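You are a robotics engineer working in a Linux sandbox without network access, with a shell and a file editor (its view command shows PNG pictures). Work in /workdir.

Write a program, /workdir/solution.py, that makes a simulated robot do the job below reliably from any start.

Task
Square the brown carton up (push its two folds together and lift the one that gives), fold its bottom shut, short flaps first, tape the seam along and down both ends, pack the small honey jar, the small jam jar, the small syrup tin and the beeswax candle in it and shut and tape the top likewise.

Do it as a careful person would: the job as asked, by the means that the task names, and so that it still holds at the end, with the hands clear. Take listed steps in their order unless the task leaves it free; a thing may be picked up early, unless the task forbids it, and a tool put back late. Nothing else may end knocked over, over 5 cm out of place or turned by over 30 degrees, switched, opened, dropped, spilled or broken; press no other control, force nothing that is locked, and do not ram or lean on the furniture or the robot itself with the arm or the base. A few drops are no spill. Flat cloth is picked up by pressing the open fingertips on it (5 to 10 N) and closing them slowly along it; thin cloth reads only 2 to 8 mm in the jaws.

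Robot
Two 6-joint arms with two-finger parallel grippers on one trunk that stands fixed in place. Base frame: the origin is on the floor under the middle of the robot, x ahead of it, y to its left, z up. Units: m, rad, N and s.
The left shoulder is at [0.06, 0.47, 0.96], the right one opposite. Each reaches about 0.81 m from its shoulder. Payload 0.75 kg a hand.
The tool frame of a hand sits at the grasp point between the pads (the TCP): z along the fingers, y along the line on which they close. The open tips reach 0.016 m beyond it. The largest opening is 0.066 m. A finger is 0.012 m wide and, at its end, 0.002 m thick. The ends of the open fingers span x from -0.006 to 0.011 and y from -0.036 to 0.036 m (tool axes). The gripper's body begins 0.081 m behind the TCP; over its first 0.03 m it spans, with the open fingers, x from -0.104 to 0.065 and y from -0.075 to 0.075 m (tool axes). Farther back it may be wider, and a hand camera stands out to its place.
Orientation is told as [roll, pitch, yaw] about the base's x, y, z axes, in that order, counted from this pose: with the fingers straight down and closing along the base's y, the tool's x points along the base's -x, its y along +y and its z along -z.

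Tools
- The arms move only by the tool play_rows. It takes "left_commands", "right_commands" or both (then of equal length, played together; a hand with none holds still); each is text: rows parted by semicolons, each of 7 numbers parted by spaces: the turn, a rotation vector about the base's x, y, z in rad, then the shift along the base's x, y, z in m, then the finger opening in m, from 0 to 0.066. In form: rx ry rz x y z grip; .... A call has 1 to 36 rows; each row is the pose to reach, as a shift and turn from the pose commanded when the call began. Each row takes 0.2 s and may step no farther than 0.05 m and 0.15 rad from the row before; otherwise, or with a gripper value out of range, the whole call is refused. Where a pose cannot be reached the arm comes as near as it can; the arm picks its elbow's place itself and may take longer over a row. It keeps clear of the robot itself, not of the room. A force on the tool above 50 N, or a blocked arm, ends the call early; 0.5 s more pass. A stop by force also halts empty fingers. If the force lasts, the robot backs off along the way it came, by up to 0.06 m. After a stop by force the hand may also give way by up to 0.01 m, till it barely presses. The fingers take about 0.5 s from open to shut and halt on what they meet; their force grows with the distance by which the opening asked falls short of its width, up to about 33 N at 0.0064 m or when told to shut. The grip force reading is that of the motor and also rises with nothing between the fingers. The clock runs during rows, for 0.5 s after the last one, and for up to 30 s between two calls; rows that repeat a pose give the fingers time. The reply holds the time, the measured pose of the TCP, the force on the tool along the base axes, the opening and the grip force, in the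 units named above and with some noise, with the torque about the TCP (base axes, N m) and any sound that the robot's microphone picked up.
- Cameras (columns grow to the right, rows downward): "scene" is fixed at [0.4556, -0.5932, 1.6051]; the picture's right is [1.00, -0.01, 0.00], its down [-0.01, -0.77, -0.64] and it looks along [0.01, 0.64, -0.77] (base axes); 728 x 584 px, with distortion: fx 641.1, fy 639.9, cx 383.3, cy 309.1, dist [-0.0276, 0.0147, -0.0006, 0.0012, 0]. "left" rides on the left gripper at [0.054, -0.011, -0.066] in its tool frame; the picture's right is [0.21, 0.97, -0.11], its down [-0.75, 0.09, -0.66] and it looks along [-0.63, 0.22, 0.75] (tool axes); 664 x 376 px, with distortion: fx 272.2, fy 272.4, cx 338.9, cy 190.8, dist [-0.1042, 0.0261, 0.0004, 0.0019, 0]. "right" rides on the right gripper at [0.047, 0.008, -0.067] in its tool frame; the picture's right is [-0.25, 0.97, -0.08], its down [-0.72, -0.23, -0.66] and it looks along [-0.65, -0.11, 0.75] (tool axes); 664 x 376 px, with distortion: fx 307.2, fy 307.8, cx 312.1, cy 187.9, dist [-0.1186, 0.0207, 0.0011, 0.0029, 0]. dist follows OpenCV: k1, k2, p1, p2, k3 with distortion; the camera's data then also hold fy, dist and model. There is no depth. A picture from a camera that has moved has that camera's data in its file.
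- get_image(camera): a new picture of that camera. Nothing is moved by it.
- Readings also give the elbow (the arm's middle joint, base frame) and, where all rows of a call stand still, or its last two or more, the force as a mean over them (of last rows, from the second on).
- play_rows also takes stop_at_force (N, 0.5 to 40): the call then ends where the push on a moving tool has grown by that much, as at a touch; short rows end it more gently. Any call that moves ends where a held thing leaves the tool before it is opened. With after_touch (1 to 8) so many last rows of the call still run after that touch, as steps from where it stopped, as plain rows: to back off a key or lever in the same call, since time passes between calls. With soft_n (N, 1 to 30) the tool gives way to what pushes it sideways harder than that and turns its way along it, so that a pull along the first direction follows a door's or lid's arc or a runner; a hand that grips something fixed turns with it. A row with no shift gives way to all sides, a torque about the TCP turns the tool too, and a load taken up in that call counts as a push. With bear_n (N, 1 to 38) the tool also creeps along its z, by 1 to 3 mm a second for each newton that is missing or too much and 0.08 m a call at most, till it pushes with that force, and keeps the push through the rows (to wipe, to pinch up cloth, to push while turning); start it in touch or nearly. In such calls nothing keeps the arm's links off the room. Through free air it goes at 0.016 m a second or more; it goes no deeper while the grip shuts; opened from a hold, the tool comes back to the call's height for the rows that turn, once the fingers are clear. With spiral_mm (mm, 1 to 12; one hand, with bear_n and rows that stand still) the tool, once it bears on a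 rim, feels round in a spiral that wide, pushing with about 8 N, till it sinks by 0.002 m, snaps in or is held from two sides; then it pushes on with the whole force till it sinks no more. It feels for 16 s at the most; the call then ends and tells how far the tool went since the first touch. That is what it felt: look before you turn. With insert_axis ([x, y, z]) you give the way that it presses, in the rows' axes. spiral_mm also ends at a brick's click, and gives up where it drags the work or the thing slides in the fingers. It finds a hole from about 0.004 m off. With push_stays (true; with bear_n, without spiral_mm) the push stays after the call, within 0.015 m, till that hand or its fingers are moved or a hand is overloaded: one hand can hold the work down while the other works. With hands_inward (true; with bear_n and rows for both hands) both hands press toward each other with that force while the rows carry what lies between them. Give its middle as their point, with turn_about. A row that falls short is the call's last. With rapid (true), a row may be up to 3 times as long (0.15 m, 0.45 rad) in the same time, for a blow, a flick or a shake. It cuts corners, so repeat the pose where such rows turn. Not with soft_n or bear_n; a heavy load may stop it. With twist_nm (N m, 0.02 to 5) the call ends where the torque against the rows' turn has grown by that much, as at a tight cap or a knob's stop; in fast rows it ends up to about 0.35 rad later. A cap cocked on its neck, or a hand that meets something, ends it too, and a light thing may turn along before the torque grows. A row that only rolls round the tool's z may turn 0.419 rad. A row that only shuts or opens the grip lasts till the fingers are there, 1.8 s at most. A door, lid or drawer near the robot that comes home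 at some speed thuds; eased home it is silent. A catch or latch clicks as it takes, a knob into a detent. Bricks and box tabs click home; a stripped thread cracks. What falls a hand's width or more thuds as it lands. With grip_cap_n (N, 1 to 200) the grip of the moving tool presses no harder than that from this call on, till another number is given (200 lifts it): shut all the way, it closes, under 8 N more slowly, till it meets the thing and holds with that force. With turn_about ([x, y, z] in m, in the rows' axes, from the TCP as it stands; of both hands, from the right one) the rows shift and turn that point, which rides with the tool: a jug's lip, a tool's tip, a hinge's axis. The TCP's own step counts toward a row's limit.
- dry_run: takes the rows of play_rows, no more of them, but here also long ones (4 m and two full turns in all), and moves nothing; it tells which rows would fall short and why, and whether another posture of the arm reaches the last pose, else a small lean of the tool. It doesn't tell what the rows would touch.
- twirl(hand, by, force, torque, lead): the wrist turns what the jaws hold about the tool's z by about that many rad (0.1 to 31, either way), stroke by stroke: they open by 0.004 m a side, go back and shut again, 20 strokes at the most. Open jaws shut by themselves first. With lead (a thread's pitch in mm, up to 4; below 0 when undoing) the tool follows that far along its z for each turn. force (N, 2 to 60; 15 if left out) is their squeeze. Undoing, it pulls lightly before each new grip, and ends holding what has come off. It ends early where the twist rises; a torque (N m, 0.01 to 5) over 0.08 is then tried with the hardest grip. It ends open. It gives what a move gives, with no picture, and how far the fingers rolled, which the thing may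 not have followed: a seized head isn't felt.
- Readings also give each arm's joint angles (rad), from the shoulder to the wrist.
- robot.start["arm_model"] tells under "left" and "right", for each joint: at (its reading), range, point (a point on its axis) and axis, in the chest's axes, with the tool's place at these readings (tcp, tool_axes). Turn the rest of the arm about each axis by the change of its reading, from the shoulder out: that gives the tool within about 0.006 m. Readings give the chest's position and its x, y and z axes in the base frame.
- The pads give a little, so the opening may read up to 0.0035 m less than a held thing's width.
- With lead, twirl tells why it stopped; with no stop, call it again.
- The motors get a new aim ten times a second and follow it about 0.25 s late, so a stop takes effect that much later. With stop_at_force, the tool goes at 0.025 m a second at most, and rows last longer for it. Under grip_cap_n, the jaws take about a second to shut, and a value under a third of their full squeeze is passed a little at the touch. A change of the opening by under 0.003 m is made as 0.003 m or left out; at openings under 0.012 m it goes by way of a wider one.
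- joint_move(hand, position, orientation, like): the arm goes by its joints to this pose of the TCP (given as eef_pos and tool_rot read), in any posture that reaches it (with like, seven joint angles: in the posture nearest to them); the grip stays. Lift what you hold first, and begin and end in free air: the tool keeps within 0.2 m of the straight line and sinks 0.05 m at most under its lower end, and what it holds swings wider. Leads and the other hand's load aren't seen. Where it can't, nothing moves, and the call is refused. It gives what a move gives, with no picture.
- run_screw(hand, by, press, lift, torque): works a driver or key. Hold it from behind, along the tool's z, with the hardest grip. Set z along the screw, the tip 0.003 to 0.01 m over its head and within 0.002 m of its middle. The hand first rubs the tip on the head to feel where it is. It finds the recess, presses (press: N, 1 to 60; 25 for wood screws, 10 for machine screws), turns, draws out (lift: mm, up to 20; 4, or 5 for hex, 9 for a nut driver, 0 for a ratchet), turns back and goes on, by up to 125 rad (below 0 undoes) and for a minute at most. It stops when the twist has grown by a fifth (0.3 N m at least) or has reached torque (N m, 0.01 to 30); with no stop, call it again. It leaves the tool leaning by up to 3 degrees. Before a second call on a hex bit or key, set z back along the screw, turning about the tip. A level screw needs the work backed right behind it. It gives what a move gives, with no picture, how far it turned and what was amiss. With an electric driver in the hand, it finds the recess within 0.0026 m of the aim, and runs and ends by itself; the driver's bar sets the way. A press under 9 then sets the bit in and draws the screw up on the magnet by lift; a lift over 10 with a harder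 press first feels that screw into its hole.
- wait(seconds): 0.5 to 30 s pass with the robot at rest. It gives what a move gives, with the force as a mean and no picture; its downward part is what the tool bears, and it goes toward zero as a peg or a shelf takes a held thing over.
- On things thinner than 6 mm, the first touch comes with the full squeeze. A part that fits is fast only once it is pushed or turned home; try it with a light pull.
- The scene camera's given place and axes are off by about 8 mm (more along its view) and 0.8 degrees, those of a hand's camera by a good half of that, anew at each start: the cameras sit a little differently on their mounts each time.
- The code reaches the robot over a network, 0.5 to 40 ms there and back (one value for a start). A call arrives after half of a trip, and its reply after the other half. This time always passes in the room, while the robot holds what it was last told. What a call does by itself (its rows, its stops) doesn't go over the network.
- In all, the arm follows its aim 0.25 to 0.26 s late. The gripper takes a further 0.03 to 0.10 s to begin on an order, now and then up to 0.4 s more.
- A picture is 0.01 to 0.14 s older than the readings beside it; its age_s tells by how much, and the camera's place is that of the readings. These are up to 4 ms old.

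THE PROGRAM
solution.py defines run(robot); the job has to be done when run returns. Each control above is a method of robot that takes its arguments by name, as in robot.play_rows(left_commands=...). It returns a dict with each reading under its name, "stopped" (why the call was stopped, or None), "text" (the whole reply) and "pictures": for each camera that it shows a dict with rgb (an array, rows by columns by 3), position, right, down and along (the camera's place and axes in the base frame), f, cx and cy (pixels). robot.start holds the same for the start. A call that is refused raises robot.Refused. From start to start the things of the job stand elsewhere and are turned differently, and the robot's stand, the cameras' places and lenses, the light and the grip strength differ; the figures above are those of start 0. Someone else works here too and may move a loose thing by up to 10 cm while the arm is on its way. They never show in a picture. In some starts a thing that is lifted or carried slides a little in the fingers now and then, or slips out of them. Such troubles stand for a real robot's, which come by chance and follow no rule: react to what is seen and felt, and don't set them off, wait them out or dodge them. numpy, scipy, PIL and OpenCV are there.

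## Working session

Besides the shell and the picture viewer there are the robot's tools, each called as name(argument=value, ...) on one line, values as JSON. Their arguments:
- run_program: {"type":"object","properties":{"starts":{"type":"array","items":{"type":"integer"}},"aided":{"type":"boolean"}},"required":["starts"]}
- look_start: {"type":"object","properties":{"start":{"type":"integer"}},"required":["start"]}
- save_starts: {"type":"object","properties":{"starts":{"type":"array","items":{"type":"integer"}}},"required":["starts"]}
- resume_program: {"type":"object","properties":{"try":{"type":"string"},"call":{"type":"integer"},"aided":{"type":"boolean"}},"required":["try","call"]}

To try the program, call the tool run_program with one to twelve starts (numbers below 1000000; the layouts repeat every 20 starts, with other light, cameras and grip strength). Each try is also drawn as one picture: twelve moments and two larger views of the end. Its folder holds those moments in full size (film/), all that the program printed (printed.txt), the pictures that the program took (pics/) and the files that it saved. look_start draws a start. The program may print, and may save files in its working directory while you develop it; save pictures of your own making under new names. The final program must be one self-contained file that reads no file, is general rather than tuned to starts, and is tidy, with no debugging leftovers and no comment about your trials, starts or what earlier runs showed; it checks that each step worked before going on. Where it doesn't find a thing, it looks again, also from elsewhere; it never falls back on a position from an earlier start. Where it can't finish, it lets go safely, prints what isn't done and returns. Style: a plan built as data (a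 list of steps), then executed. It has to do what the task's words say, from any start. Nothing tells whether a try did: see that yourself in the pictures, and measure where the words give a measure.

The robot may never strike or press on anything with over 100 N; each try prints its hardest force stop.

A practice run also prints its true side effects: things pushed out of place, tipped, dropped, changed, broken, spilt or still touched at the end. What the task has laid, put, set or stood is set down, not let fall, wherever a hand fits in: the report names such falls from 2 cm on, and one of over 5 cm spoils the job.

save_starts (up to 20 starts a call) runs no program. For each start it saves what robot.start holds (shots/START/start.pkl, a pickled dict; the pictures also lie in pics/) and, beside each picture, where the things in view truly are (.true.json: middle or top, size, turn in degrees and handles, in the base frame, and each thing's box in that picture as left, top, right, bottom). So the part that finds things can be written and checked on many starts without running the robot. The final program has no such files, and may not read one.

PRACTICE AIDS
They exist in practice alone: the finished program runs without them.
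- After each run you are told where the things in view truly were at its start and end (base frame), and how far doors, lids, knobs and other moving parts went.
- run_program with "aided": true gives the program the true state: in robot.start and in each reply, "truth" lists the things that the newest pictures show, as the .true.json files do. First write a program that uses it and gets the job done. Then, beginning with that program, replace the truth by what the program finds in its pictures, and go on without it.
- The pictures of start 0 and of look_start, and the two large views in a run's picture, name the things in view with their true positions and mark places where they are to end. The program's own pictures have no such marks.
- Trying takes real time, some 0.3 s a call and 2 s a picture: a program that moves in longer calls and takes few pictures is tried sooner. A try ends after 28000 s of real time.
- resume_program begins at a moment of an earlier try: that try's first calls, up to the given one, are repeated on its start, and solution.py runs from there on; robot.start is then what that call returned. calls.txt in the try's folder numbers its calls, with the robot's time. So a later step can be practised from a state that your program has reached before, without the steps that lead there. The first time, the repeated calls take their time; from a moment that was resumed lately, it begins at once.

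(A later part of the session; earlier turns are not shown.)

run_program(starts=[800,801,802,803,804,805,806,807,808,809])

```text
start 800: the program ran to its end; ended at 924 s after 460 calls; force stops 0; side effects: none; picture: runs/114_start800/film.png
truly, at the start (base frame, m): brown carton middle [0.456, 0.081, 0.743], turned -80.0 degrees; small honey jar middle [0.403, 0.283, 0.775], turned 103.0 degrees; brown carton inside top [0.412, 0.073, 0.829], turned -80.0 degrees; small jam jar middle [0.425, -0.256, 0.772], turned 124.0 degrees; small syrup tin middle [0.517, 0.371, 0.776], turned 4.0 degrees; beeswax candle middle [0.571, -0.24, 0.769], turned -100.0 degrees; brown carton back bottom flap middle [0.392, -0.102, 0.753], turned to 0.0 degrees (shut 90.0, open 0.0); brown carton right bottom flap middle [0.402, -0.136, 0.746], turned to -0.0 degrees (shut 90.0, open 0.0); brown carton back wall middle [0.485, -0.087, 0.753], turned to 178.0 degrees (shut 90.0, open 0.0); brown carton front bottom flap middle [0.364, 0.065, 0.743], turned to 0.0 degrees (shut 90.0, open 0.0); brown carton left bottom flap middle [0.362, 0.101, 0.75], turned to 0.0 degrees (shut 90.0, open 0.0); brown carton left wall middle [0.451, 0.116, 0.75], turned to 2.0 degrees (shut 90.0, open 0.0); brown carton back top flap middle [0.577, -0.071, 0.753], turned to 0.0 degrees (shut 90.0, open 0.0); brown carton front top flap middle [0.549, 0.097, 0.743], turned to 0.0 degrees (shut 90.0, open 0.0); brown carton left top flap middle [0.539, 0.131, 0.75], turned to 0.0 degrees (shut 90.0, open 0.0)
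truly, at the end (base frame, m): brown carton middle [0.501, -0.037, 0.793], turned -90.0 degrees; small honey jar middle [0.46, -0.116, 0.782], turned 153.0 degrees; small jam jar middle [0.382, -0.106, 0.779], turned -65.0 degrees; small syrup tin middle [0.45, -0.041, 0.78], turned 78.0 degrees; beeswax candle middle [0.376, -0.031, 0.773], turned 66.0 degrees; brown carton right top flap middle [0.414, -0.154, 0.883], turned to 11.2 degrees (shut 90.0, open 0.0); brown carton right wall middle [0.414, -0.162, 0.793], turned to 87.9 degrees (shut 90.0, open 0.0); brown carton back top flap middle [0.322, -0.043, 0.887], turned to -7.1 degrees (shut 90.0, open 0.0)
truly, parts that move: brown carton back bottom flap turns from 90 (shut) to 0 (open) degrees: 0 at the start, -0.9 to 90.3 on the way, 90 at the end; brown carton right bottom flap turns from 90 (shut) to 0 (open) degrees: -0 at the start, -0 to 101.6 on the way, 89.7 at the end; brown carton back wall turns from 90 (shut) to 0 (open) degrees: 178 at the start, 83.5 to 178 on the way, 92.1 at the end; brown carton front bottom flap turns from 90 (shut) to 0 (open) degrees: 0 at the start, 0 to 90.3 on the way, 90 at the end; brown carton left bottom flap turns from 90 (shut) to 0 (open) degrees: 0 at the start, 0 to 141.8 on the way, 89.7 at the end; brown carton left wall turns from 90 (shut) to 0 (open) degrees: 2 at the start, 2 to 96.5 on the way, 87.9 at the end; brown carton back top flap turns from 90 (shut) to 0 (open) degrees: 0 at the start, -10.9 to 2.4 on the way, -7.1 at the end; brown carton front top flap turns from 90 (shut) to 0 (open) degrees: 0 at the start, -12.6 to 3.4 on the way, -10.6 at the end
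Could not fold the top's first short flap: the far flap stands at 96 degrees
Could not fold the top's first short flap: the right hand finds no way to do it
Could not fold the top's first short flap: the right hand finds no way to do it
Could not fold the top's first short flap: the fingers missed the flap
Could not fold the top's first short flap: the far flap stands at 95 degrees
Not done: fold the top's first short flap; fold the top's other flaps; tape the top; take the hands clear

start 801: the program ran to its end; ended at 1010 s after 473 calls; force stops 0; side effects: none; picture: runs/114_start801/film.png
truly, at the start (base frame, m): small honey jar middle [0.301, -0.303, 0.765], turned -161.0 degrees; brown carton inside top [0.443, 0.015, 0.819], turned -91.0 degrees; small jam jar middle [0.469, 0.223, 0.762], turned 89.0 degrees; small syrup tin middle [0.363, 0.241, 0.766], turned 18.0 degrees; beeswax candle middle [0.487, -0.315, 0.76], turned 67.0 degrees; brown carton left bottom flap middle [0.398, 0.051, 0.74], turned to 0.0 degrees (shut 90.0, open 0.0); brown carton front bottom flap middle [0.394, 0.016, 0.733], turned to 0.0 degrees (shut 90.0, open 0.0); brown carton left wall middle [0.488, 0.05, 0.74], turned to 2.0 degrees (shut 90.0, open 0.0); brown carton back bottom flap middle [0.391, -0.154, 0.742], turned to 0.0 degrees (shut 90.0, open 0.0); brown carton right bottom flap middle [0.395, -0.189, 0.736], turned to -0.0 degrees (shut 90.0, open 0.0); brown carton left top flap middle [0.578, 0.049, 0.74], turned to 0.0 degrees (shut 90.0, open 0.0); brown carton front top flap middle [0.581, 0.014, 0.733], turned to 0.0 degrees (shut 90.0, open 0.0); brown carton back wall middle [0.485, -0.155, 0.742], turned to 178.0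 degrees (shut 90.0, open 0.0); brown carton right wall middle [0.485, -0.19, 0.736], turned to 2.0 degrees (shut 90.0, open 0.0); brown carton back top flap middle [0.579, -0.156, 0.742], turned to 0.0 degrees (shut 90.0, open 0.0)
truly, at the end (base frame, m): brown carton middle [0.465, -0.001, 0.783], turned -47.0 degrees; red tape gun middle [0.498, -0.489, 0.76], turned -28.0 degrees; brown carton back wall middle [0.338, -0.12, 0.783], turned to 90.6 degrees (shut 90.0, open 0.0); brown carton back top flap middle [0.37, -0.091, 0.834], turned to 90.2 degrees (shut 90.0, open 0.0); brown carton right top flap middle [0.455, -0.119, 0.83], turned to 90.0 degrees (shut 90.0, open 0.0); brown carton right wall middle [0.484, -0.15, 0.783], turned to 89.4 degrees (shut 90.0, open 0.0)
truly, parts that move: brown carton left bottom flap turns from 90 (shut) to 0 (open) degrees: 0 at the start, 0 to 148.1 on the way, 89.7 at the end; brown carton front bottom flap turns from 90 (shut) to 0 (open) degrees: 0 at the start, -0.5 to 90.3 on the way, 90 at the end; brown carton left wall turns from 90 (shut) to 0 (open) degrees: 2 at the start, 2 to 94.8 on the way, 89.4 at the end; brown carton back bottom flap turns from 90 (shut) to 0 (open) degrees: 0 at the start, -0.7 to 90.3 on the way, 90 at the end; brown carton right bottom flap turns from 90 (shut) to 0 (open) degrees: -0 at the start, -0 to 102 on the way, 89.7 at the end; brown carton left top flap turns from 90 (shut) to 0 (open) degrees: 0 at the start, 0 to 149.1 on the way, 90 at the end; brown carton front top flap turns from 90 (shut) to 0 (open) degrees: 0 at the start, -12.2 to 90.3 on the way, 90.3 at the end; brown carton back wall turns from 90 (shut) to 0 (open) degrees: 178 at the start, 85.2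 to 178 on the way, 90.6 at the end
The job is done.

start 802: the program ran to its end; ended at 956 s after 452 calls; force stops 0; side effects: none; picture: runs/114_start802/film.png
truly, at the start (base frame, m): small honey jar middle [0.534, 0.169, 0.765], turned -66.0 degrees; brown carton inside top [0.365, 0.038, 0.819], turned -103.0 degrees; small jam jar middle [0.449, -0.395, 0.762], turned 15.0 degrees; small syrup tin middle [0.36, 0.229, 0.766], turned 24.0 degrees; beeswax candle middle [0.287, -0.338, 0.759], turned -17.0 degrees; brown carton left bottom flap middle [0.329, 0.083, 0.739], turned to 0.0 degrees (shut 90.0, open 0.0); brown carton front bottom flap middle [0.317, 0.05, 0.732], turned to 0.0 degrees (shut 90.0, open 0.0); brown carton left wall middle [0.417, 0.062, 0.739], turned to 2.0 degrees (shut 90.0, open 0.0); brown carton back bottom flap middle [0.279, -0.116, 0.742], turned to 0.0 degrees (shut 90.0, open 0.0); brown carton right bottom flap middle [0.274, -0.151, 0.735], turned to -0.0 degrees (shut 90.0, open 0.0); brown carton back wall middle [0.37, -0.137, 0.742], turned to 178.0 degrees (shut 90.0, open 0.0); brown carton right wall middle [0.362, -0.172, 0.735], turned to 2.0 degrees (shut 90.0, open 0.0); brown carton left top flap middle [0.504, 0.042, 0.739], turned to 0.0 degrees (shut 90.0, open 0.0); brown carton front top flap middle [0.5, 0.007, 0.732], turned to 0.0 degrees (shut 90.0, open 0.0); brown carton back top flap middle [0.461, -0.159, 0.742], turned to 0.0 degrees (shut 90.0, open 0.0); brown carton right top flap middle [0.449, -0.192, 0.735], turned to -0.0 degrees (shut 90.0, open 0.0)
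truly, at the end (base frame, m): brown carton middle [0.435, -0.019, 0.783], turned -51.0 degrees; red tape gun middle [0.366, -0.526, 0.76], turned -55.0 degrees; brown carton right top flap middle [0.417, -0.136, 0.83], turned to 90.0 degrees (shut 90.0, open 0.0); brown carton back top flap middle [0.334, -0.102, 0.834], turned to 90.2 degrees (shut 90.0, open 0.0); brown carton back wall middle [0.301, -0.129, 0.783], turned to 90.8 degrees (shut 90.0, open 0.0); brown carton right wall middle [0.444, -0.169, 0.783], turned to 89.2 degrees (shut 90.0, open 0.0)
truly, parts that move: brown carton left bottom flap turns from 90 (shut) to 0 (open) degrees: 0 at the start, 0 to 148.6 on the way, 89.7 at the end; brown carton front bottom flap turns from 90 (shut) to 0 (open) degrees: 0 at the start, 0 to 90.3 on the way, 90 at the end; brown carton left wall turns from 90 (shut) to 0 (open) degrees: 2 at the start, 2 to 96 on the way, 89.2 at the end; brown carton back bottom flap turns from 90 (shut) to 0 (open) degrees: 0 at the start, -1.1 to 90.3 on the way, 90 at the end; brown carton right bottom flap turns from 90 (shut) to 0 (open) degrees: -0 at the start, -0 to 96.6 on the way, 89.7 at the end; brown carton back wall turns from 90 (shut) to 0 (open) degrees: 178 at the start, 84 to 178 on the way, 90.8 at the end; brown carton right wall turns from 90 (shut) to 0 (open) degrees: 2 at the start, 2 to 96 on the way, 89.2 at the end; brown carton left top flap turns from 90 (shut) to 0 (open) degrees: 0 at the start, 0 to 149 on the way, 90 at the end
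The job is done.

start 803: the program ran to its end; ended at 992 s after 454 calls; force stops 0; side effects: none; picture: runs/114_start803/film.png
truly, at the start (base frame, m): small honey jar middle [0.548, -0.183, 0.772], turned 129.0 degrees; brown carton inside top [0.398, 0.155, 0.826], turned -91.0 degrees; small jam jar middle [0.333, 0.387, 0.769], turned -74.0 degrees; small syrup tin middle [0.559, 0.342, 0.773], turned 150.0 degrees; beeswax candle middle [0.485, -0.194, 0.767], turned 71.0 degrees; brown carton back bottom flap middle [0.346, -0.014, 0.749], turned to 0.0 degrees (shut 90.0, open 0.0); brown carton right bottom flap middle [0.35, -0.049, 0.742], turned to -0.0 degrees (shut 90.0, open 0.0); brown carton back wall middle [0.44, -0.015, 0.749], turned to 178.0 degrees (shut 90.0, open 0.0); brown carton right wall middle [0.44, -0.051, 0.742], turned to 2.0 degrees (shut 90.0, open 0.0); brown carton left bottom flap middle [0.354, 0.191, 0.746], turned to 0.0 degrees (shut 90.0, open 0.0); brown carton left wall middle [0.443, 0.19, 0.746], turned to 2.0 degrees (shut 90.0, open 0.0); brown carton front bottom flap middle [0.349, 0.156, 0.739], turned to 0.0 degrees (shut 90.0, open 0.0); brown carton back top flap middle [0.534, -0.017, 0.749], turned to 0.0 degrees (shut 90.0, open 0.0); brown carton right top flap middle [0.53, -0.052, 0.742], turned to -0.0 degrees (shut 90.0, open 0.0); brown carton left top flap middle [0.533, 0.188, 0.746], turned to 0.0 degrees (shut 90.0, open 0.0); brown carton front top flap middle [0.537, 0.153, 0.739], turned to 0.0 degrees (shut 90.0, open 0.0)
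truly, at the end (base frame, m): brown carton middle [0.465, -0.009, 0.79], turned -46.0 degrees; brown carton back wall middle [0.343, -0.133, 0.79], turned to 91.6 degrees (shut 90.0, open 0.0); brown carton back top flap middle [0.374, -0.103, 0.84], turned to 90.2 degrees (shut 90.0, open 0.0); brown carton right top flap middle [0.457, -0.128, 0.837], turned to 90.0 degrees (shut 90.0, open 0.0); brown carton right wall middle [0.488, -0.159, 0.79], turned to 88.4 degrees (shut 90.0, open 0.0); red tape gun middle [0.568, -0.311, 0.767], turned 26.0 degrees
truly, parts that move: brown carton back bottom flap turns from 90 (shut) to 0 (open) degrees: 0 at the start, -1 to 90.3 on the way, 90 at the end; brown carton right bottom flap turns from 90 (shut) to 0 (open) degrees: -0 at the start, -0 to 98.9 on the way, 89.7 at the end; brown carton back wall turns from 90 (shut) to 0 (open) degrees: 178 at the start, 85.1 to 178 on the way, 91.6 at the end; brown carton right wall turns from 90 (shut) to 0 (open) degrees: 2 at the start, 2 to 94.9 on the way, 88.4 at the end; brown carton left bottom flap turns from 90 (shut) to 0 (open) degrees: 0 at the start, 0 to 139.6 on the way, 89.7 at the end; brown carton left wall turns from 90 (shut) to 0 (open) degrees: 2 at the start, 2 to 94.9 on the way, 88.4 at the end; brown carton front bottom flap turns from 90 (shut) to 0 (open) degrees: 0 at the start, -0.5 to 90.3 on the way, 90 at the end; brown carton back top flap turns from 90 (shut) to 0 (open) degrees: 0 at the start, -11.8 to 90.3 on the way, 90.2 at the end
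The job is done.

start 804: the program ran to its end; ended at 1050 s after 480 calls; force stops 0; side effects: none; picture: runs/114_start804/film.png
truly, at the start (base frame, m): brown carton middle [0.47, 0.139, 0.745], turned -92.0 degrees; small honey jar middle [0.519, -0.234, 0.778], turned -9.0 degrees; brown carton inside top [0.426, 0.141, 0.832], turned -92.0 degrees; small jam jar middle [0.287, 0.295, 0.775], turned -81.0 degrees; small syrup tin middle [0.471, 0.38, 0.779], turned 126.0 degrees; beeswax candle middle [0.35, -0.257, 0.773], turned 48.0 degrees; brown carton back bottom flap middle [0.37, -0.027, 0.755], turned to 0.0 degrees (shut 90.0, open 0.0); brown carton back wall middle [0.464, -0.031, 0.755], turned to 178.0 degrees (shut 90.0, open 0.0); brown carton front bottom flap middle [0.376, 0.143, 0.745], turned to 0.0 degrees (shut 90.0, open 0.0); brown carton back top flap middle [0.557, -0.034, 0.755], turned to 0.0 degrees (shut 90.0, open 0.0); brown carton left bottom flap middle [0.382, 0.178, 0.752], turned to 0.0 degrees (shut 90.0, open 0.0); brown carton left wall middle [0.472, 0.174, 0.752], turned to 2.0 degrees (shut 90.0, open 0.0); brown carton front top flap middle [0.564, 0.135, 0.745], turned to 0.0 degrees (shut 90.0, open 0.0); brown carton left top flap middle [0.561, 0.171, 0.752], turned to 0.0 degrees (shut 90.0, open 0.0)
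truly, at the end (base frame, m): brown carton middle [0.465, -0.01, 0.796], turned -47.0 degrees; red tape gun middle [0.471, -0.41, 0.773], turned 21.0 degrees; brown carton back wall middle [0.34, -0.131, 0.796], turned to 90.8 degrees (shut 90.0, open 0.0); brown carton back top flap middle [0.371, -0.101, 0.847], turned to 90.2 degrees (shut 90.0, open 0.0); brown carton right top flap middle [0.456, -0.128, 0.843], turned to 90.0 degrees (shut 90.0, open 0.0); brown carton right wall middle [0.486, -0.159, 0.796], turned to 89.2 degrees (shut 90.0, open 0.0)
truly, parts that move: brown carton back bottom flap turns from 90 (shut) to 0 (open) degrees: 0 at the start, -2.2 to 90.3 on the way, 90 at the end; brown carton back wall turns from 90 (shut) to 0 (open) degrees: 178 at the start, 79.2 to 178 on the way, 90.8 at the end; brown carton front bottom flap turns from 90 (shut) to 0 (open) degrees: 0 at the start, -1.5 to 90.3 on the way, 90 at the end; brown carton back top flap turns from 90 (shut) to 0 (open) degrees: 0 at the start, -11.3 to 90.3 on the way, 90.2 at the end; brown carton left bottom flap turns from 90 (shut) to 0 (open) degrees: 0 at the start, 0 to 149.3 on the way, 89.7 at the end; brown carton left wall turns from 90 (shut) to 0 (open) degrees: 2 at the start, 2 to 100.8 on the way, 89.2 at the end; brown carton front top flap turns from 90 (shut) to 0 (open) degrees: 0 at the start, -14 to 90.3 on the way, 90.3 at the end; brown carton left top flap turns from 90 (shut) to 0 (open) degrees: 0 at the start, 0 to 149.6 on the way, 90 at the end
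The job is done.

start 805: the program ran to its end; ended at 951 s after 457 calls; force stops 0; side effects: none; picture: runs/114_start805/film.png
truly, at the start (base frame, m): brown carton middle [0.454, -0.031, 0.742], turned -104.0 degrees; small honey jar middle [0.495, -0.432, 0.774], turned 9.0 degrees; brown carton inside top [0.411, -0.02, 0.829], turned -104.0 degrees; small jam jar middle [0.394, 0.175, 0.771], turned 138.0 degrees; small syrup tin middle [0.572, 0.195, 0.776], turned -62.0 degrees; beeswax candle middle [0.27, -0.387, 0.77], turned 114.0 degrees; brown carton back wall middle [0.412, -0.196, 0.752], turned to 178.0 degrees (shut 90.0, open 0.0); brown carton back bottom flap middle [0.322, -0.173, 0.752], turned to 0.0 degrees (shut 90.0, open 0.0); brown carton left bottom flap middle [0.375, 0.025, 0.749], turned to 0.0 degrees (shut 90.0, open 0.0); brown carton front bottom flap middle [0.363, -0.008, 0.742], turned to 0.0 degrees (shut 90.0, open 0.0); brown carton back top flap middle [0.503, -0.218, 0.752], turned to 0.0 degrees (shut 90.0, open 0.0); brown carton left wall middle [0.463, 0.003, 0.749], turned to 2.0 degrees (shut 90.0, open 0.0); brown carton left top flap middle [0.55, -0.019, 0.749], turned to 0.0 degrees (shut 90.0, open 0.0); brown carton front top flap middle [0.545, -0.054, 0.742], turned to 0.0 degrees (shut 90.0, open 0.0)
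truly, at the end (base frame, m): brown carton middle [0.458, -0.013, 0.792], turned -49.0 degrees; red tape gun middle [0.387, -0.537, 0.769], turned -35.0 degrees; brown carton back top flap middle [0.363, -0.103, 0.843], turned to 90.2 degrees (shut 90.0, open 0.0); brown carton back wall middle [0.331, -0.131, 0.792], turned to 91.5 degrees (shut 90.0, open 0.0); brown carton right top flap middle [0.446, -0.132, 0.839], turned to 90.0 degrees (shut 90.0, open 0.0); brown carton right wall middle [0.475, -0.164, 0.792], turned to 88.5 degrees (shut 90.0, open 0.0)
truly, parts that move: brown carton back wall turns from 90 (shut) to 0 (open) degrees: 178 at the start, 84.9 to 178 on the way, 91.5 at the end; brown carton back bottom flap turns from 90 (shut) to 0 (open) degrees: 0 at the start, -0.9 to 90.3 on the way, 90 at the end; brown carton left bottom flap turns from 90 (shut) to 0 (open) degrees: 0 at the start, 0 to 128.9 on the way, 89.7 at the end; brown carton front bottom flap turns from 90 (shut) to 0 (open) degrees: 0 at the start, -0.4 to 90.3 on the way, 90 at the end; brown carton back top flap turns from 90 (shut) to 0 (open) degrees: 0 at the start, -11.8 to 90.3 on the way, 90.2 at the end; brown carton left wall turns from 90 (shut) to 0 (open) degrees: 2 at the start, 2 to 95.1 on the way, 88.5 at the end; brown carton left top flap turns from 90 (shut) to 0 (open) degrees: 0 at the start, 0 to 148.9 on the way, 90 at the end; brown carton front top flap turns from 90 (shut) to 0 (open) degrees: 0 at the start, -11.4 to 90.3 on the way, 90.3 at the end
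The job is done.

start 806: the program ran to its end; ended at 996 s after 461 calls; force stops 0; side effects: none; picture: runs/114_start806/film.png
truly, at the start (base frame, m): brown carton middle [0.445, 0.125, 0.74], turned -86.0 degrees; small honey jar middle [0.679, -0.189, 0.773], turned 143.0 degrees; brown carton inside top [0.4, 0.122, 0.827], turned -86.0 degrees; small jam jar middle [0.532, -0.221, 0.77], turned 24.0 degrees; small syrup tin middle [0.412, 0.323, 0.774], turned 88.0 degrees; beeswax candle middle [0.334, 0.426, 0.768], turned -19.0 degrees; brown carton back bottom flap middle [0.363, -0.051, 0.75], turned to 0.0 degrees (shut 90.0, open 0.0); brown carton left wall middle [0.442, 0.16, 0.747], turned to 2.0 degrees (shut 90.0, open 0.0); brown carton left bottom flap middle [0.352, 0.153, 0.747], turned to 0.0 degrees (shut 90.0, open 0.0); brown carton back wall middle [0.457, -0.045, 0.75], turned to 178.0 degrees (shut 90.0, open 0.0); brown carton left top flap middle [0.532, 0.166, 0.747], turned to 0.0 degrees (shut 90.0, open 0.0); brown carton front bottom flap middle [0.351, 0.118, 0.74], turned to 0.0 degrees (shut 90.0, open 0.0); brown carton front top flap middle [0.538, 0.131, 0.74], turned to 0.0 degrees (shut 90.0, open 0.0); brown carton back top flap middle [0.55, -0.038, 0.75], turned to 0.0 degrees (shut 90.0, open 0.0); carton leaflet middle [0.773, 0.175, 0.871], turned -85.0 degrees
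truly, at the end (base frame, m): brown carton middle [0.463, -0.007, 0.791], turned -45.0 degrees; brown carton back wall middle [0.345, -0.135, 0.791], turned to 92.0 degrees (shut 90.0, open 0.0); brown carton back top flap middle [0.376, -0.104, 0.841], turned to 90.2 degrees (shut 90.0, open 0.0); red tape gun middle [0.591, -0.353, 0.768], turned -24.0 degrees
truly, parts that move: brown carton back bottom flap turns from 90 (shut) to 0 (open) degrees: 0 at the start, -3.7 to 90.3 on the way, 90 at the end; brown carton left wall turns from 90 (shut) to 0 (open) degrees: 2 at the start, 2 to 97.2 on the way, 88 at the end; brown carton left bottom flap turns from 90 (shut) to 0 (open) degrees: 0 at the start, 0 to 144.4 on the way, 89.7 at the end; brown carton back wall turns from 90 (shut) to 0 (open) degrees: 178 at the start, 82.8 to 178 on the way, 92 at the end; brown carton left top flap turns from 90 (shut) to 0 (open) degrees: 0 at the start, 0 to 148.8 on the way, 90 at the end; brown carton front bottom flap turns from 90 (shut) to 0 (open) degrees: 0 at the start, -0.4 to 90.3 on the way, 90 at the end; brown carton front top flap turns from 90 (shut) to 0 (open) degrees: 0 at the start, -13.8 to 90.3 on the way, 90.3 at the end; brown carton back top flap turns from 90 (shut) to 0 (open) degrees: 0 at the start, -11.8 to 90.3 on the way, 90.2 at the end
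The job is done.

start 807: the program ran to its end; ended at 964 s after 472 calls; force stops 0; side effects: none; picture: runs/114_start807/film.png
truly, at the start (base frame, m): small honey jar middle [0.351, 0.247, 0.775], turned -174.0 degrees; brown carton inside top [0.392, 0.017, 0.829], turned -102.0 degrees; small jam jar middle [0.483, 0.26, 0.772], turned 170.0 degrees; small syrup tin middle [0.303, -0.389, 0.776], turned 125.0 degrees; beeswax candle middle [0.565, -0.293, 0.77], turned 32.0 degrees; brown carton left bottom flap middle [0.354, 0.061, 0.75], turned to 0.0 degrees (shut 90.0, open 0.0); brown carton front bottom flap middle [0.343, 0.027, 0.743], turned to 0.0 degrees (shut 90.0, open 0.0); brown carton left wall middle [0.442, 0.042, 0.75], turned to 2.0 degrees (shut 90.0, open 0.0); brown carton back bottom flap middle [0.308, -0.139, 0.752], turned to 0.0 degrees (shut 90.0, open 0.0); brown carton right bottom flap middle [0.305, -0.174, 0.746], turned to -0.0 degrees (shut 90.0, open 0.0); brown carton back wall middle [0.4, -0.158, 0.752], turned to 178.0 degrees (shut 90.0, open 0.0); brown carton left top flap middle [0.53, 0.024, 0.75], turned to 0.0 degrees (shut 90.0, open 0.0); brown carton right wall middle [0.393, -0.193, 0.746], turned to 2.0 degrees (shut 90.0, open 0.0); brown carton front top flap middle [0.527, -0.011, 0.743], turned to 0.0 degrees (shut 90.0, open 0.0); brown carton back top flap middle [0.492, -0.178, 0.752], turned to 0.0 degrees (shut 90.0, open 0.0); brown carton right top flap middle [0.481, -0.211, 0.746], turned to -0.0 degrees (shut 90.0, open 0.0)
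truly, at the end (base frame, m): brown carton middle [0.478, -0.001, 0.793], turned -48.0 degrees; red tape gun middle [0.513, -0.474, 0.77], turned -66.0 degrees; brown carton back wall middle [0.35, -0.119, 0.793], turned to 90.6 degrees (shut 90.0, open 0.0); brown carton back top flap middle [0.382, -0.09, 0.844], turned to 90.2 degrees (shut 90.0, open 0.0); brown carton right wall middle [0.496, -0.15, 0.793], turned to 89.4 degrees (shut 90.0, open 0.0)
truly, parts that move: brown carton left bottom flap turns from 90 (shut) to 0 (open) degrees: 0 at the start, 0 to 147.9 on the way, 89.7 at the end; brown carton front bottom flap turns from 90 (shut) to 0 (open) degrees: 0 at the start, -0.1 to 90.3 on the way, 90 at the end; brown carton left wall turns from 90 (shut) to 0 (open) degrees: 2 at the start, 2 to 98.7 on the way, 89.4 at the end; brown carton back bottom flap turns from 90 (shut) to 0 (open) degrees: 0 at the start, -0.9 to 90.3 on the way, 90 at the end; brown carton right bottom flap turns from 90 (shut) to 0 (open) degrees: -0 at the start, -0 to 97.4 on the way, 89.7 at the end; brown carton back wall turns from 90 (shut) to 0 (open) degrees: 178 at the start, 81.3 to 178 on the way, 90.6 at the end; brown carton left top flap turns from 90 (shut) to 0 (open) degrees: 0 at the start, 0 to 149.2 on the way, 90 at the end; brown carton right wall turns from 90 (shut) to 0 (open) degrees: 2 at the start, 2 to 98.7 on the way, 89.4 at the end
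Could not tape the top: the move was stopped in row 7 (right hand): the held thing left the tool; the commanded pose is now the measured one
The job is done.

start 808: the program ran to its end; ended at 1035 s after 483 calls; force stops 1, the hardest at 50 N; side effects: none; picture: runs/114_start808/film.png
truly, at the start (base frame, m): brown carton middle [0.453, 0.036, 0.733], turned -101.0 degrees; small honey jar middle [0.371, -0.323, 0.765], turned -25.0 degrees; brown carton inside top [0.41, 0.044, 0.82], turned -101.0 degrees; small jam jar middle [0.614, 0.294, 0.762], turned -13.0 degrees; small syrup tin middle [0.603, 0.22, 0.767], turned 33.0 degrees; beeswax candle middle [0.602, -0.31, 0.76], turned -23.0 degrees; brown carton back bottom flap middle [0.329, -0.114, 0.743], turned to 0.0 degrees (shut 90.0, open 0.0); brown carton back wall middle [0.422, -0.131, 0.743], turned to 178.0 degrees (shut 90.0, open 0.0); brown carton front bottom flap middle [0.361, 0.053, 0.733], turned to 0.0 degrees (shut 90.0, open 0.0); brown carton back top flap middle [0.514, -0.149, 0.743], turned to 0.0 degrees (shut 90.0, open 0.0); brown carton left bottom flap middle [0.372, 0.087, 0.74], turned to 0.0 degrees (shut 90.0, open 0.0); brown carton left wall middle [0.46, 0.07, 0.74], turned to 2.0 degrees (shut 90.0, open 0.0); brown carton front top flap middle [0.546, 0.018, 0.733], turned to 0.0 degrees (shut 90.0, open 0.0); brown carton left top flap middle [0.548, 0.053, 0.74], turned to 0.0 degrees (shut 90.0, open 0.0); red tape gun middle [0.451, -0.45, 0.76], turned 31.0 degrees
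truly, at the end (base frame, m): brown carton middle [0.464, -0.005, 0.784], turned -46.0 degrees; red tape gun middle [0.446, -0.453, 0.76], turned 29.0 degrees; brown carton back wall middle [0.34, -0.126, 0.784], turned to 90.4 degrees (shut 90.0, open 0.0); brown carton back top flap middle [0.371, -0.096, 0.834], turned to 90.2 degrees (shut 90.0, open 0.0); brown carton right wall middle [0.487, -0.153, 0.784], turned to 89.6 degrees (shut 90.0, open 0.0)
truly, parts that move: brown carton back bottom flap turns from 90 (shut) to 0 (open) degrees: 0 at the start, -1.5 to 90.3 on the way, 90 at the end; brown carton back wall turns from 90 (shut) to 0 (open) degrees: 178 at the start, 79.2 to 178 on the way, 90.4 at the end; brown carton front bottom flap turns from 90 (shut) to 0 (open) degrees: 0 at the start, -0.7 to 90.3 on the way, 90 at the end; brown carton back top flap turns from 90 (shut) to 0 (open) degrees: 0 at the start, -10.3 to 90.3 on the way, 90.2 at the end; brown carton left bottom flap turns from 90 (shut) to 0 (open) degrees: 0 at the start, -0.3 to 148.7 on the way, 89.7 at the end; brown carton left wall turns from 90 (shut) to 0 (open) degrees: 2 at the start, 2 to 100.8 on the way, 89.6 at the end; brown carton front top flap turns from 90 (shut) to 0 (open) degrees: 0 at the start, -13.5 to 90.3 on the way, 90.3 at the end; brown carton left top flap turns from 90 (shut) to 0 (open) degrees: 0 at the start, 0 to 149.2 on the way, 90 at the end
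Could not square the carton up: the move was stopped in row 6 (left hand): the force on the tool passed its limit at 50 N (the readings are from after the stop); the commanded pose is now the measured one
The job is done.

start 809: the program ran to its end; ended at 943 s after 451 calls; force stops 0; side effects: none; picture: runs/114_start809/film.png
truly, at the start (base frame, m): brown carton middle [0.429, 0.01, 0.743], turned -112.0 degrees; small honey jar middle [0.387, 0.233, 0.775], turned -74.0 degrees; brown carton inside top [0.387, 0.027, 0.829], turned -112.0 degrees; small jam jar middle [0.466, 0.24, 0.772], turned -72.0 degrees; small syrup tin middle [0.367, -0.34, 0.776], turned -41.0 degrees; beeswax candle middle [0.488, -0.382, 0.771], turned 66.0 degrees; brown carton back wall middle [0.364, -0.147, 0.752], turned to 178.0 degrees (shut 90.0, open 0.0); brown carton back top flap middle [0.451, -0.183, 0.752], turned to 0.0 degrees (shut 90.0, open 0.0); brown carton back bottom flap middle [0.277, -0.111, 0.752], turned to 0.0 degrees (shut 90.0, open 0.0); brown carton front top flap middle [0.515, -0.026, 0.743], turned to 0.0 degrees (shut 90.0, open 0.0); brown carton left bottom flap middle [0.359, 0.077, 0.749], turned to 0.0 degrees (shut 90.0, open 0.0); brown carton left wall middle [0.442, 0.042, 0.749], turned to 2.0 degrees (shut 90.0, open 0.0); brown carton front bottom flap middle [0.342, 0.046, 0.743], turned to 0.0 degrees (shut 90.0, open 0.0); brown carton left top flap middle [0.525, 0.008, 0.749], turned to 0.0 degrees (shut 90.0, open 0.0); carton leaflet middle [0.723, -0.074, 0.873], turned -105.0 degrees
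truly, at the end (base frame, m): brown carton middle [0.414, -0.02, 0.793], turned -52.0 degrees; red tape gun middle [0.476, -0.533, 0.77], turned -56.0 degrees; brown carton right top flap middle [0.394, -0.136, 0.84], turned to 90.0 degrees (shut 90.0, open 0.0); brown carton right wall middle [0.421, -0.17, 0.793], turned to 89.5 degrees (shut 90.0, open 0.0); brown carton back top flap middle [0.312, -0.101, 0.844], turned to 90.2 degrees (shut 90.0, open 0.0); brown carton back wall middle [0.278, -0.127, 0.793], turned to 90.5 degrees (shut 90.0, open 0.0)
truly, parts that move: brown carton back wall turns from 90 (shut) to 0 (open) degrees: 178 at the start, 82.2 to 178 on the way, 90.5 at the end; brown carton back top flap turns from 90 (shut) to 0 (open) degrees: 0 at the start, -11.2 to 90.3 on the way, 90.2 at the end; brown carton back bottom flap turns from 90 (shut) to 0 (open) degrees: 0 at the start, -1.1 to 90.3 on the way, 90 at the end; brown carton front top flap turns from 90 (shut) to 0 (open) degrees: 0 at the start, -11.7 to 90.3 on the way, 90.3 at the end; brown carton left bottom flap turns from 90 (shut) to 0 (open) degrees: 0 at the start, 0 to 148.3 on the way, 89.7 at the end; brown carton left wall turns from 90 (shut) to 0 (open) degrees: 2 at the start, 2 to 97.8 on the way, 89.5 at the end; brown carton front bottom flap turns from 90 (shut) to 0 (open) degrees: 0 at the start, 0 to 90.3 on the way, 90 at the end; brown carton left top flap turns from 90 (shut) to 0 (open) degrees: 0 at the start, 0 to 149.3 on the way, 90 at the end
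The job is done.
```

```bash
cd /workdir; ls runs/114_start800; ls runs/114_start800/pics | tail -30; cat runs/114_start800/printed.txt | tail -20; cat dev/p4_carton.py
```

```text
calls.txt
film
film.png
pics
printed.txt
solution.py
440_scene.json
440_scene.png
446_left.json
446_left.png
448_right.json
448_right.png
449_scene.json
449_scene.png
459_left.json
459_left.png
461_right.json
461_right.png
462_scene.json
462_scene.png
468_left.json
468_left.png
470_right.json
470_right.png
471_scene.json
471_scene.png
475_left.json
475_left.png
476_scene.json
476_scene.png
486_left.json
486_left.png
488_right.json
488_right.png
489_scene.json
489_scene.png
Could not fold the top's first short flap: the far flap stands at 96 degrees
Could not fold the top's first short flap: the right hand finds no way to do it
Could not fold the top's first short flap: the right hand finds no way to do it
Could not fold the top's first short flap: the fingers missed the flap
Could not fold the top's first short flap: the far flap stands at 95 degrees
Not done: fold the top's first short flap; fold the top's other flaps; tape the top; take the hands clear


# ---------------------------------------------------------------- the opened carton

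HALF_WIDTH, HALF_LENGTH, HALF_HEIGHT, FLAP, CARD = 0.0868, 0.1218, 0.0505, 0.0866, 0.0035
SHORT_HINGE = 0.0467
LONG_FLAPS, SHORT_FLAPS = [0, 2], [1, 3]
ACROSS_SEAM = np.linspace(-0.048, 0.048, 25)
# Points round a panel, the ways along its edges and the ways out, as shares of its middle and its half sides.
PANEL_EDGES = np.stack([(X + out + along * share, along, out) for along, out in ((Y, Z), (Y, -Z), (Z, Y), (Z, -Y))
                        for share in np.linspace(-0.85, 0.85, 10 if along[1] else 5)], axis=1)


class Carton:
    """The opened carton. Its frame is at its middle, y along the seam and z toward the flaps that are worked on.

    Sides 0 to 3 face +x, +y, -x and -y. A flap's angle counts inward from upright.
    """

    def __init__(self, place):
        self.place = np.array(place, float)
        self.shear = np.zeros(1)
        self.flaps = np.zeros(4)
        self.lying = False
        self.on_flaps = True
        self.taped = False

    @property
    def frame(self):
        return table_frame(self.place) @ self.tipped(0 if self.lying else 90)

    @property
    def top(self):
        """The frame at the middle of the seam."""
        return self.frame @ Pose(Z * (HALF_HEIGHT + CARD / 2))

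    def tipped(self, degrees):
        """Its frame over the table when it is raised so far from lying on its near wall."""
        side = HALF_WIDTH * math.cos(self.shear[0]) + CARD / 2
        end = HALF_HEIGHT + (FLAP if self.on_flaps else CARD / 2)
        return Pose(Z * (side * math.cos(rad(degrees)) + end * math.sin(rad(degrees))), spin(Y, degrees - 90))

    @property
    def skew(self):
        """How far the shear has shifted the far wall."""
        return HALF_WIDTH * vec(math.cos(self.shear[0]) - 1, math.sin(self.shear[0]), 0)

    def hinge(self, side):
        """The middle of a flap's hinge, half the hinge as a vector, and the way inward."""
        across_carton = HALF_WIDTH * vec(math.cos(self.shear[0]), math.sin(self.shear[0]), 0)
        middle, half = (across_carton, Y * HALF_LENGTH) if side in LONG_FLAPS else (Y * HALF_LENGTH, -across_carton)
        sign = 1 if side < 2 else -1
        height = HALF_HEIGHT if side in LONG_FLAPS else SHORT_HINGE
        return middle * sign + Z * height, half * sign, unit(np.cross(Z, half * sign))

    def on_flap(self, side, degrees, reach, off=0.0, along=0.0):
        """A point off the outer face of a flap at this angle, that far from its hinge."""
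        middle, half, inward = self.hinge(side)
        c, s = math.cos(rad(degrees)), math.sin(rad(degrees))
        return middle + unit(half) * along + reach * (c * Z + s * inward) + off * (s * Z - c * inward)

    def grip(self, side, degrees, end, tilt, roll=0):
        """The fingertips' pose that pinches a long flap from the left (1) or right (-1), at its very end if no short flap stands there."""
        hinge = Pose(self.hinge(side)[0], spin(Y, degrees * (side - 1)))
        return hinge @ Pose((0, end * (0.09 if self.flaps[2 - end] > 1 else 0.045), 0.057), aim(-90 * end, tilt, roll))

    def flap_through(self, side, point):
        """The angle of the flap whose outer face touches the point, and the point's distance from the hinge."""
        middle, _, inward = self.hinge(side)
        across_hinge, up = (point - middle) @ inward, (point - middle)[2]
        reach = math.hypot(across_hinge, up)
        return deg(math.atan2(across_hinge, up) + 0.003 / reach), reach

    def resistance(self, side, point, extra=0.0):
        """The force at this point that bends the flap from where it rests to there."""
        angle, reach = self.flap_through(side, point)
        rest = deg(self.flaps[side])
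        torque = np.interp(angle, (rest, 15 + rest + abs(rest) / 2), (0, 0.28 if side in LONG_FLAPS else 0.2)) + extra
        return (self.on_flap(side, angle, 0, -1) - self.on_flap(side, angle, 0)) * torque / reach

    def panels(self):
        """Walls, then flaps, each as its middle and two half sides in the base frame."""
        walls, flaps = [], []
        depth = HALF_HEIGHT + FLAP * self.on_flaps
        for side, angle in enumerate(self.flaps):
            middle, half, inward = self.hinge(side)
            up = Z * (middle[2] + depth - 0.004 * (self.on_flaps and side in SHORT_FLAPS)) / 2
            out = (math.cos(angle) * Z + math.sin(angle) * inward) * FLAP / 2
            walls.append((middle - up, half, up))
            flaps.append((middle + out, half - unit(half) * 0.0038, out))
        frame = self.frame
        return np.array(walls + flaps) @ frame.R.T + np.outer((1, 0, 0), frame.p)

    def solids(self):
        return [Solid(Pose(middle, np.column_stack([unit(a), unit(b), unit(np.cross(a, b))])), (norm(a), norm(b), CARD / 2))
                for middle, a, b in self.panels()]

    def edges(self):
        """Points on the edges of all panels, the ways along the edges and the ways out from them."""
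        return (PANEL_EDGES[:, None] @ self.panels()).reshape(3, -1, 3)


def edge_field(view, blur):
    """The way that edges run round each pixel, as a complex number of twice their angle; about 1 long on a clear edge."""
    colours = contrasts(view.smooth)
    slope = np.gradient(colours, axis=0) - 1j * np.gradient(colours, axis=1)
    field = np.sum(slope ** 2, axis=2) / (np.sum(np.abs(slope) ** 2, axis=2) + 0.01)
    return cv2.GaussianBlur(np.dstack([field.real, field.imag]), (0, 0), blur) @ (1, 1j) * math.hypot(1, blur * 0.7)


def edge_fit(carton, fields, shifts=np.zeros((1, 3))):
    """For each shift of the carton and each point on its edges: how clearly a view shows it, or nan where none could."""
    (points, along, _), solids, fits = carton.edges(), carton.solids(), []
    for view, field in fields.items():
        pose = view.pose
        seen = in_sight(points, pose.p, solids)
        run = (view.project(points[seen] + along[seen] * 0.01, pose) - view.project(points[seen], pose)) @ (1, 1j)
        pixels = view.project(points[seen] + shifts[:, None], pose)
        columns, rows = np.moveaxis(np.clip(pixels + 0.5, 0, view.size - 1).astype(int), -1, 0)
        fit = (field[rows, columns] * np.exp(-2j * np.angle(run))).real
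        fits.append(np.where(view.holds(pixels) & view.shows(pixels), fit.clip(0, 1), np.nan))
    return np.hstack(fits)


def search_place(carton, views, count):
    """Tries places, turns and shears so many steps round those that the carton is thought to have, and keeps the best."""
    fields, steps = {view: edge_field(view, 4) for view in views}, np.arange(-count, count + 1)
    shifts = lattice(steps * 0.01, steps * 0.01, [0]).reshape(-1, 3)
    trials = itertools.product(carton.place + np.outer(steps, (0, 0, 0, rad(4))), carton.shear + np.unique(steps // 2)[:, None] * rad(6))
    results = []
    for carton.place, carton.shear in trials:
        gains = np.nansum(edge_fit(carton, fields, shifts) - 0.2, axis=1)
        results.append((gains.max(), carton.place + np.r_[shifts[gains.argmax()], 0], carton.shear))
    _, carton.place, carton.shear = max(results, key=lambda result: result[0])


def search_flaps(carton, fields):
    """Tries each flap at all angles and keeps the best; in doubt, the one that it is thought to have."""
    for side in LONG_FLAPS + SHORT_FLAPS + LONG_FLAPS:
        expected, results = carton.flaps[side], []
        for carton.flaps[side] in np.radians(range(-40, 131, 4)):
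            surprise = min(abs(carton.flaps[side] - expected), 0.5)
            results.append((np.nansum(edge_fit(carton, fields) - 0.45) - 5 * surprise, carton.flaps[side]))
        carton.flaps[side] = max(results)[1]


def refine_carton(carton, views):
    """Fits place, shear and flap angles to the edges that lie near to where they are thought to be."""
    def misses():
        points = carton.edges()[0]
        return np.concatenate([np.sum((view.project(points[good], pose) - found) * weights, axis=1)
                               for view, pose, (good, found, weights) in zip(views, poses, matches)])

    poses = [view.pose for view in views]
    unknowns = [(values, values.copy(), spreads) for values, spreads in
                ((carton.place, vec(0.02, 0.02, 1e-5, 0.1)), (carton.shear, vec(0.1)), (carton.flaps, np.full(4, 1e-4 if carton.taped else 0.05)))]
    for reach in (0.008, 0.005, 0.003):
        points, along, out = carton.edges()
        matches = []
        for view, pose in zip(views, poses):
            found, normals, span, change = strongest_edges(view, points, along, out, reach)
            good = (change > 0.25) & view.holds(found) & in_sight(points, pose.p, carton.solids())
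            matches.append((good, found[good], (normals / (1 + span / 2)[:, None])[good]))
        adjust(unknowns, misses)


def fit_carton(carton, views, count):
    """How well the views show the edges of a copy of the carton that is fitted to them, from 0 to 1, and that copy."""
    carton, fields = copy.deepcopy(carton), {view: edge_field(view, 2) for view in views}
    search_place(carton, views, count)
    refine_carton(carton, views)
    if not carton.taped:
        search_flaps(carton, fields)
    refine_carton(carton, views)
    fit = edge_fit(carton, fields)
    return np.nansum(fit) / max(np.isfinite(fit).sum(), 150), carton


def tape_seen(carton, views):
    """For rows of points across the seam, from one end wall over the top to the other: where the views show tape, and where anything."""
    end = HALF_LENGTH + CARD / 2
    seam = np.vstack([stroke((0, -end, -0.022), (0, -end, -0.008), 3), stroke(Y * -0.11, Y * 0.11, 19), stroke((0, end, -0.012), (0, end, -0.038), 3)])
    points = carton.top @ (seam[:, None] + np.outer(ACROSS_SEAM, X))
    taped = shown = False
    for view in views:
        pixels = view.project(points)
        seen = view.holds(pixels) & view.shows(pixels) & in_sight(points, view.pose.p, carton.solids())
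        taped, shown = taped | seen & (view.tones(pixels)[..., :2].sum(axis=-1) > 0.75), shown | seen
    return taped, shown


def is_whole(taped, shown):
    """Whether the tape that is seen lies over all of the seam and down both ends."""
    middle = len(ACROSS_SEAM) // 2
    return taped[:, middle].mean() >= 0.7 and not (shown & ~taped)[:, middle].any()
```

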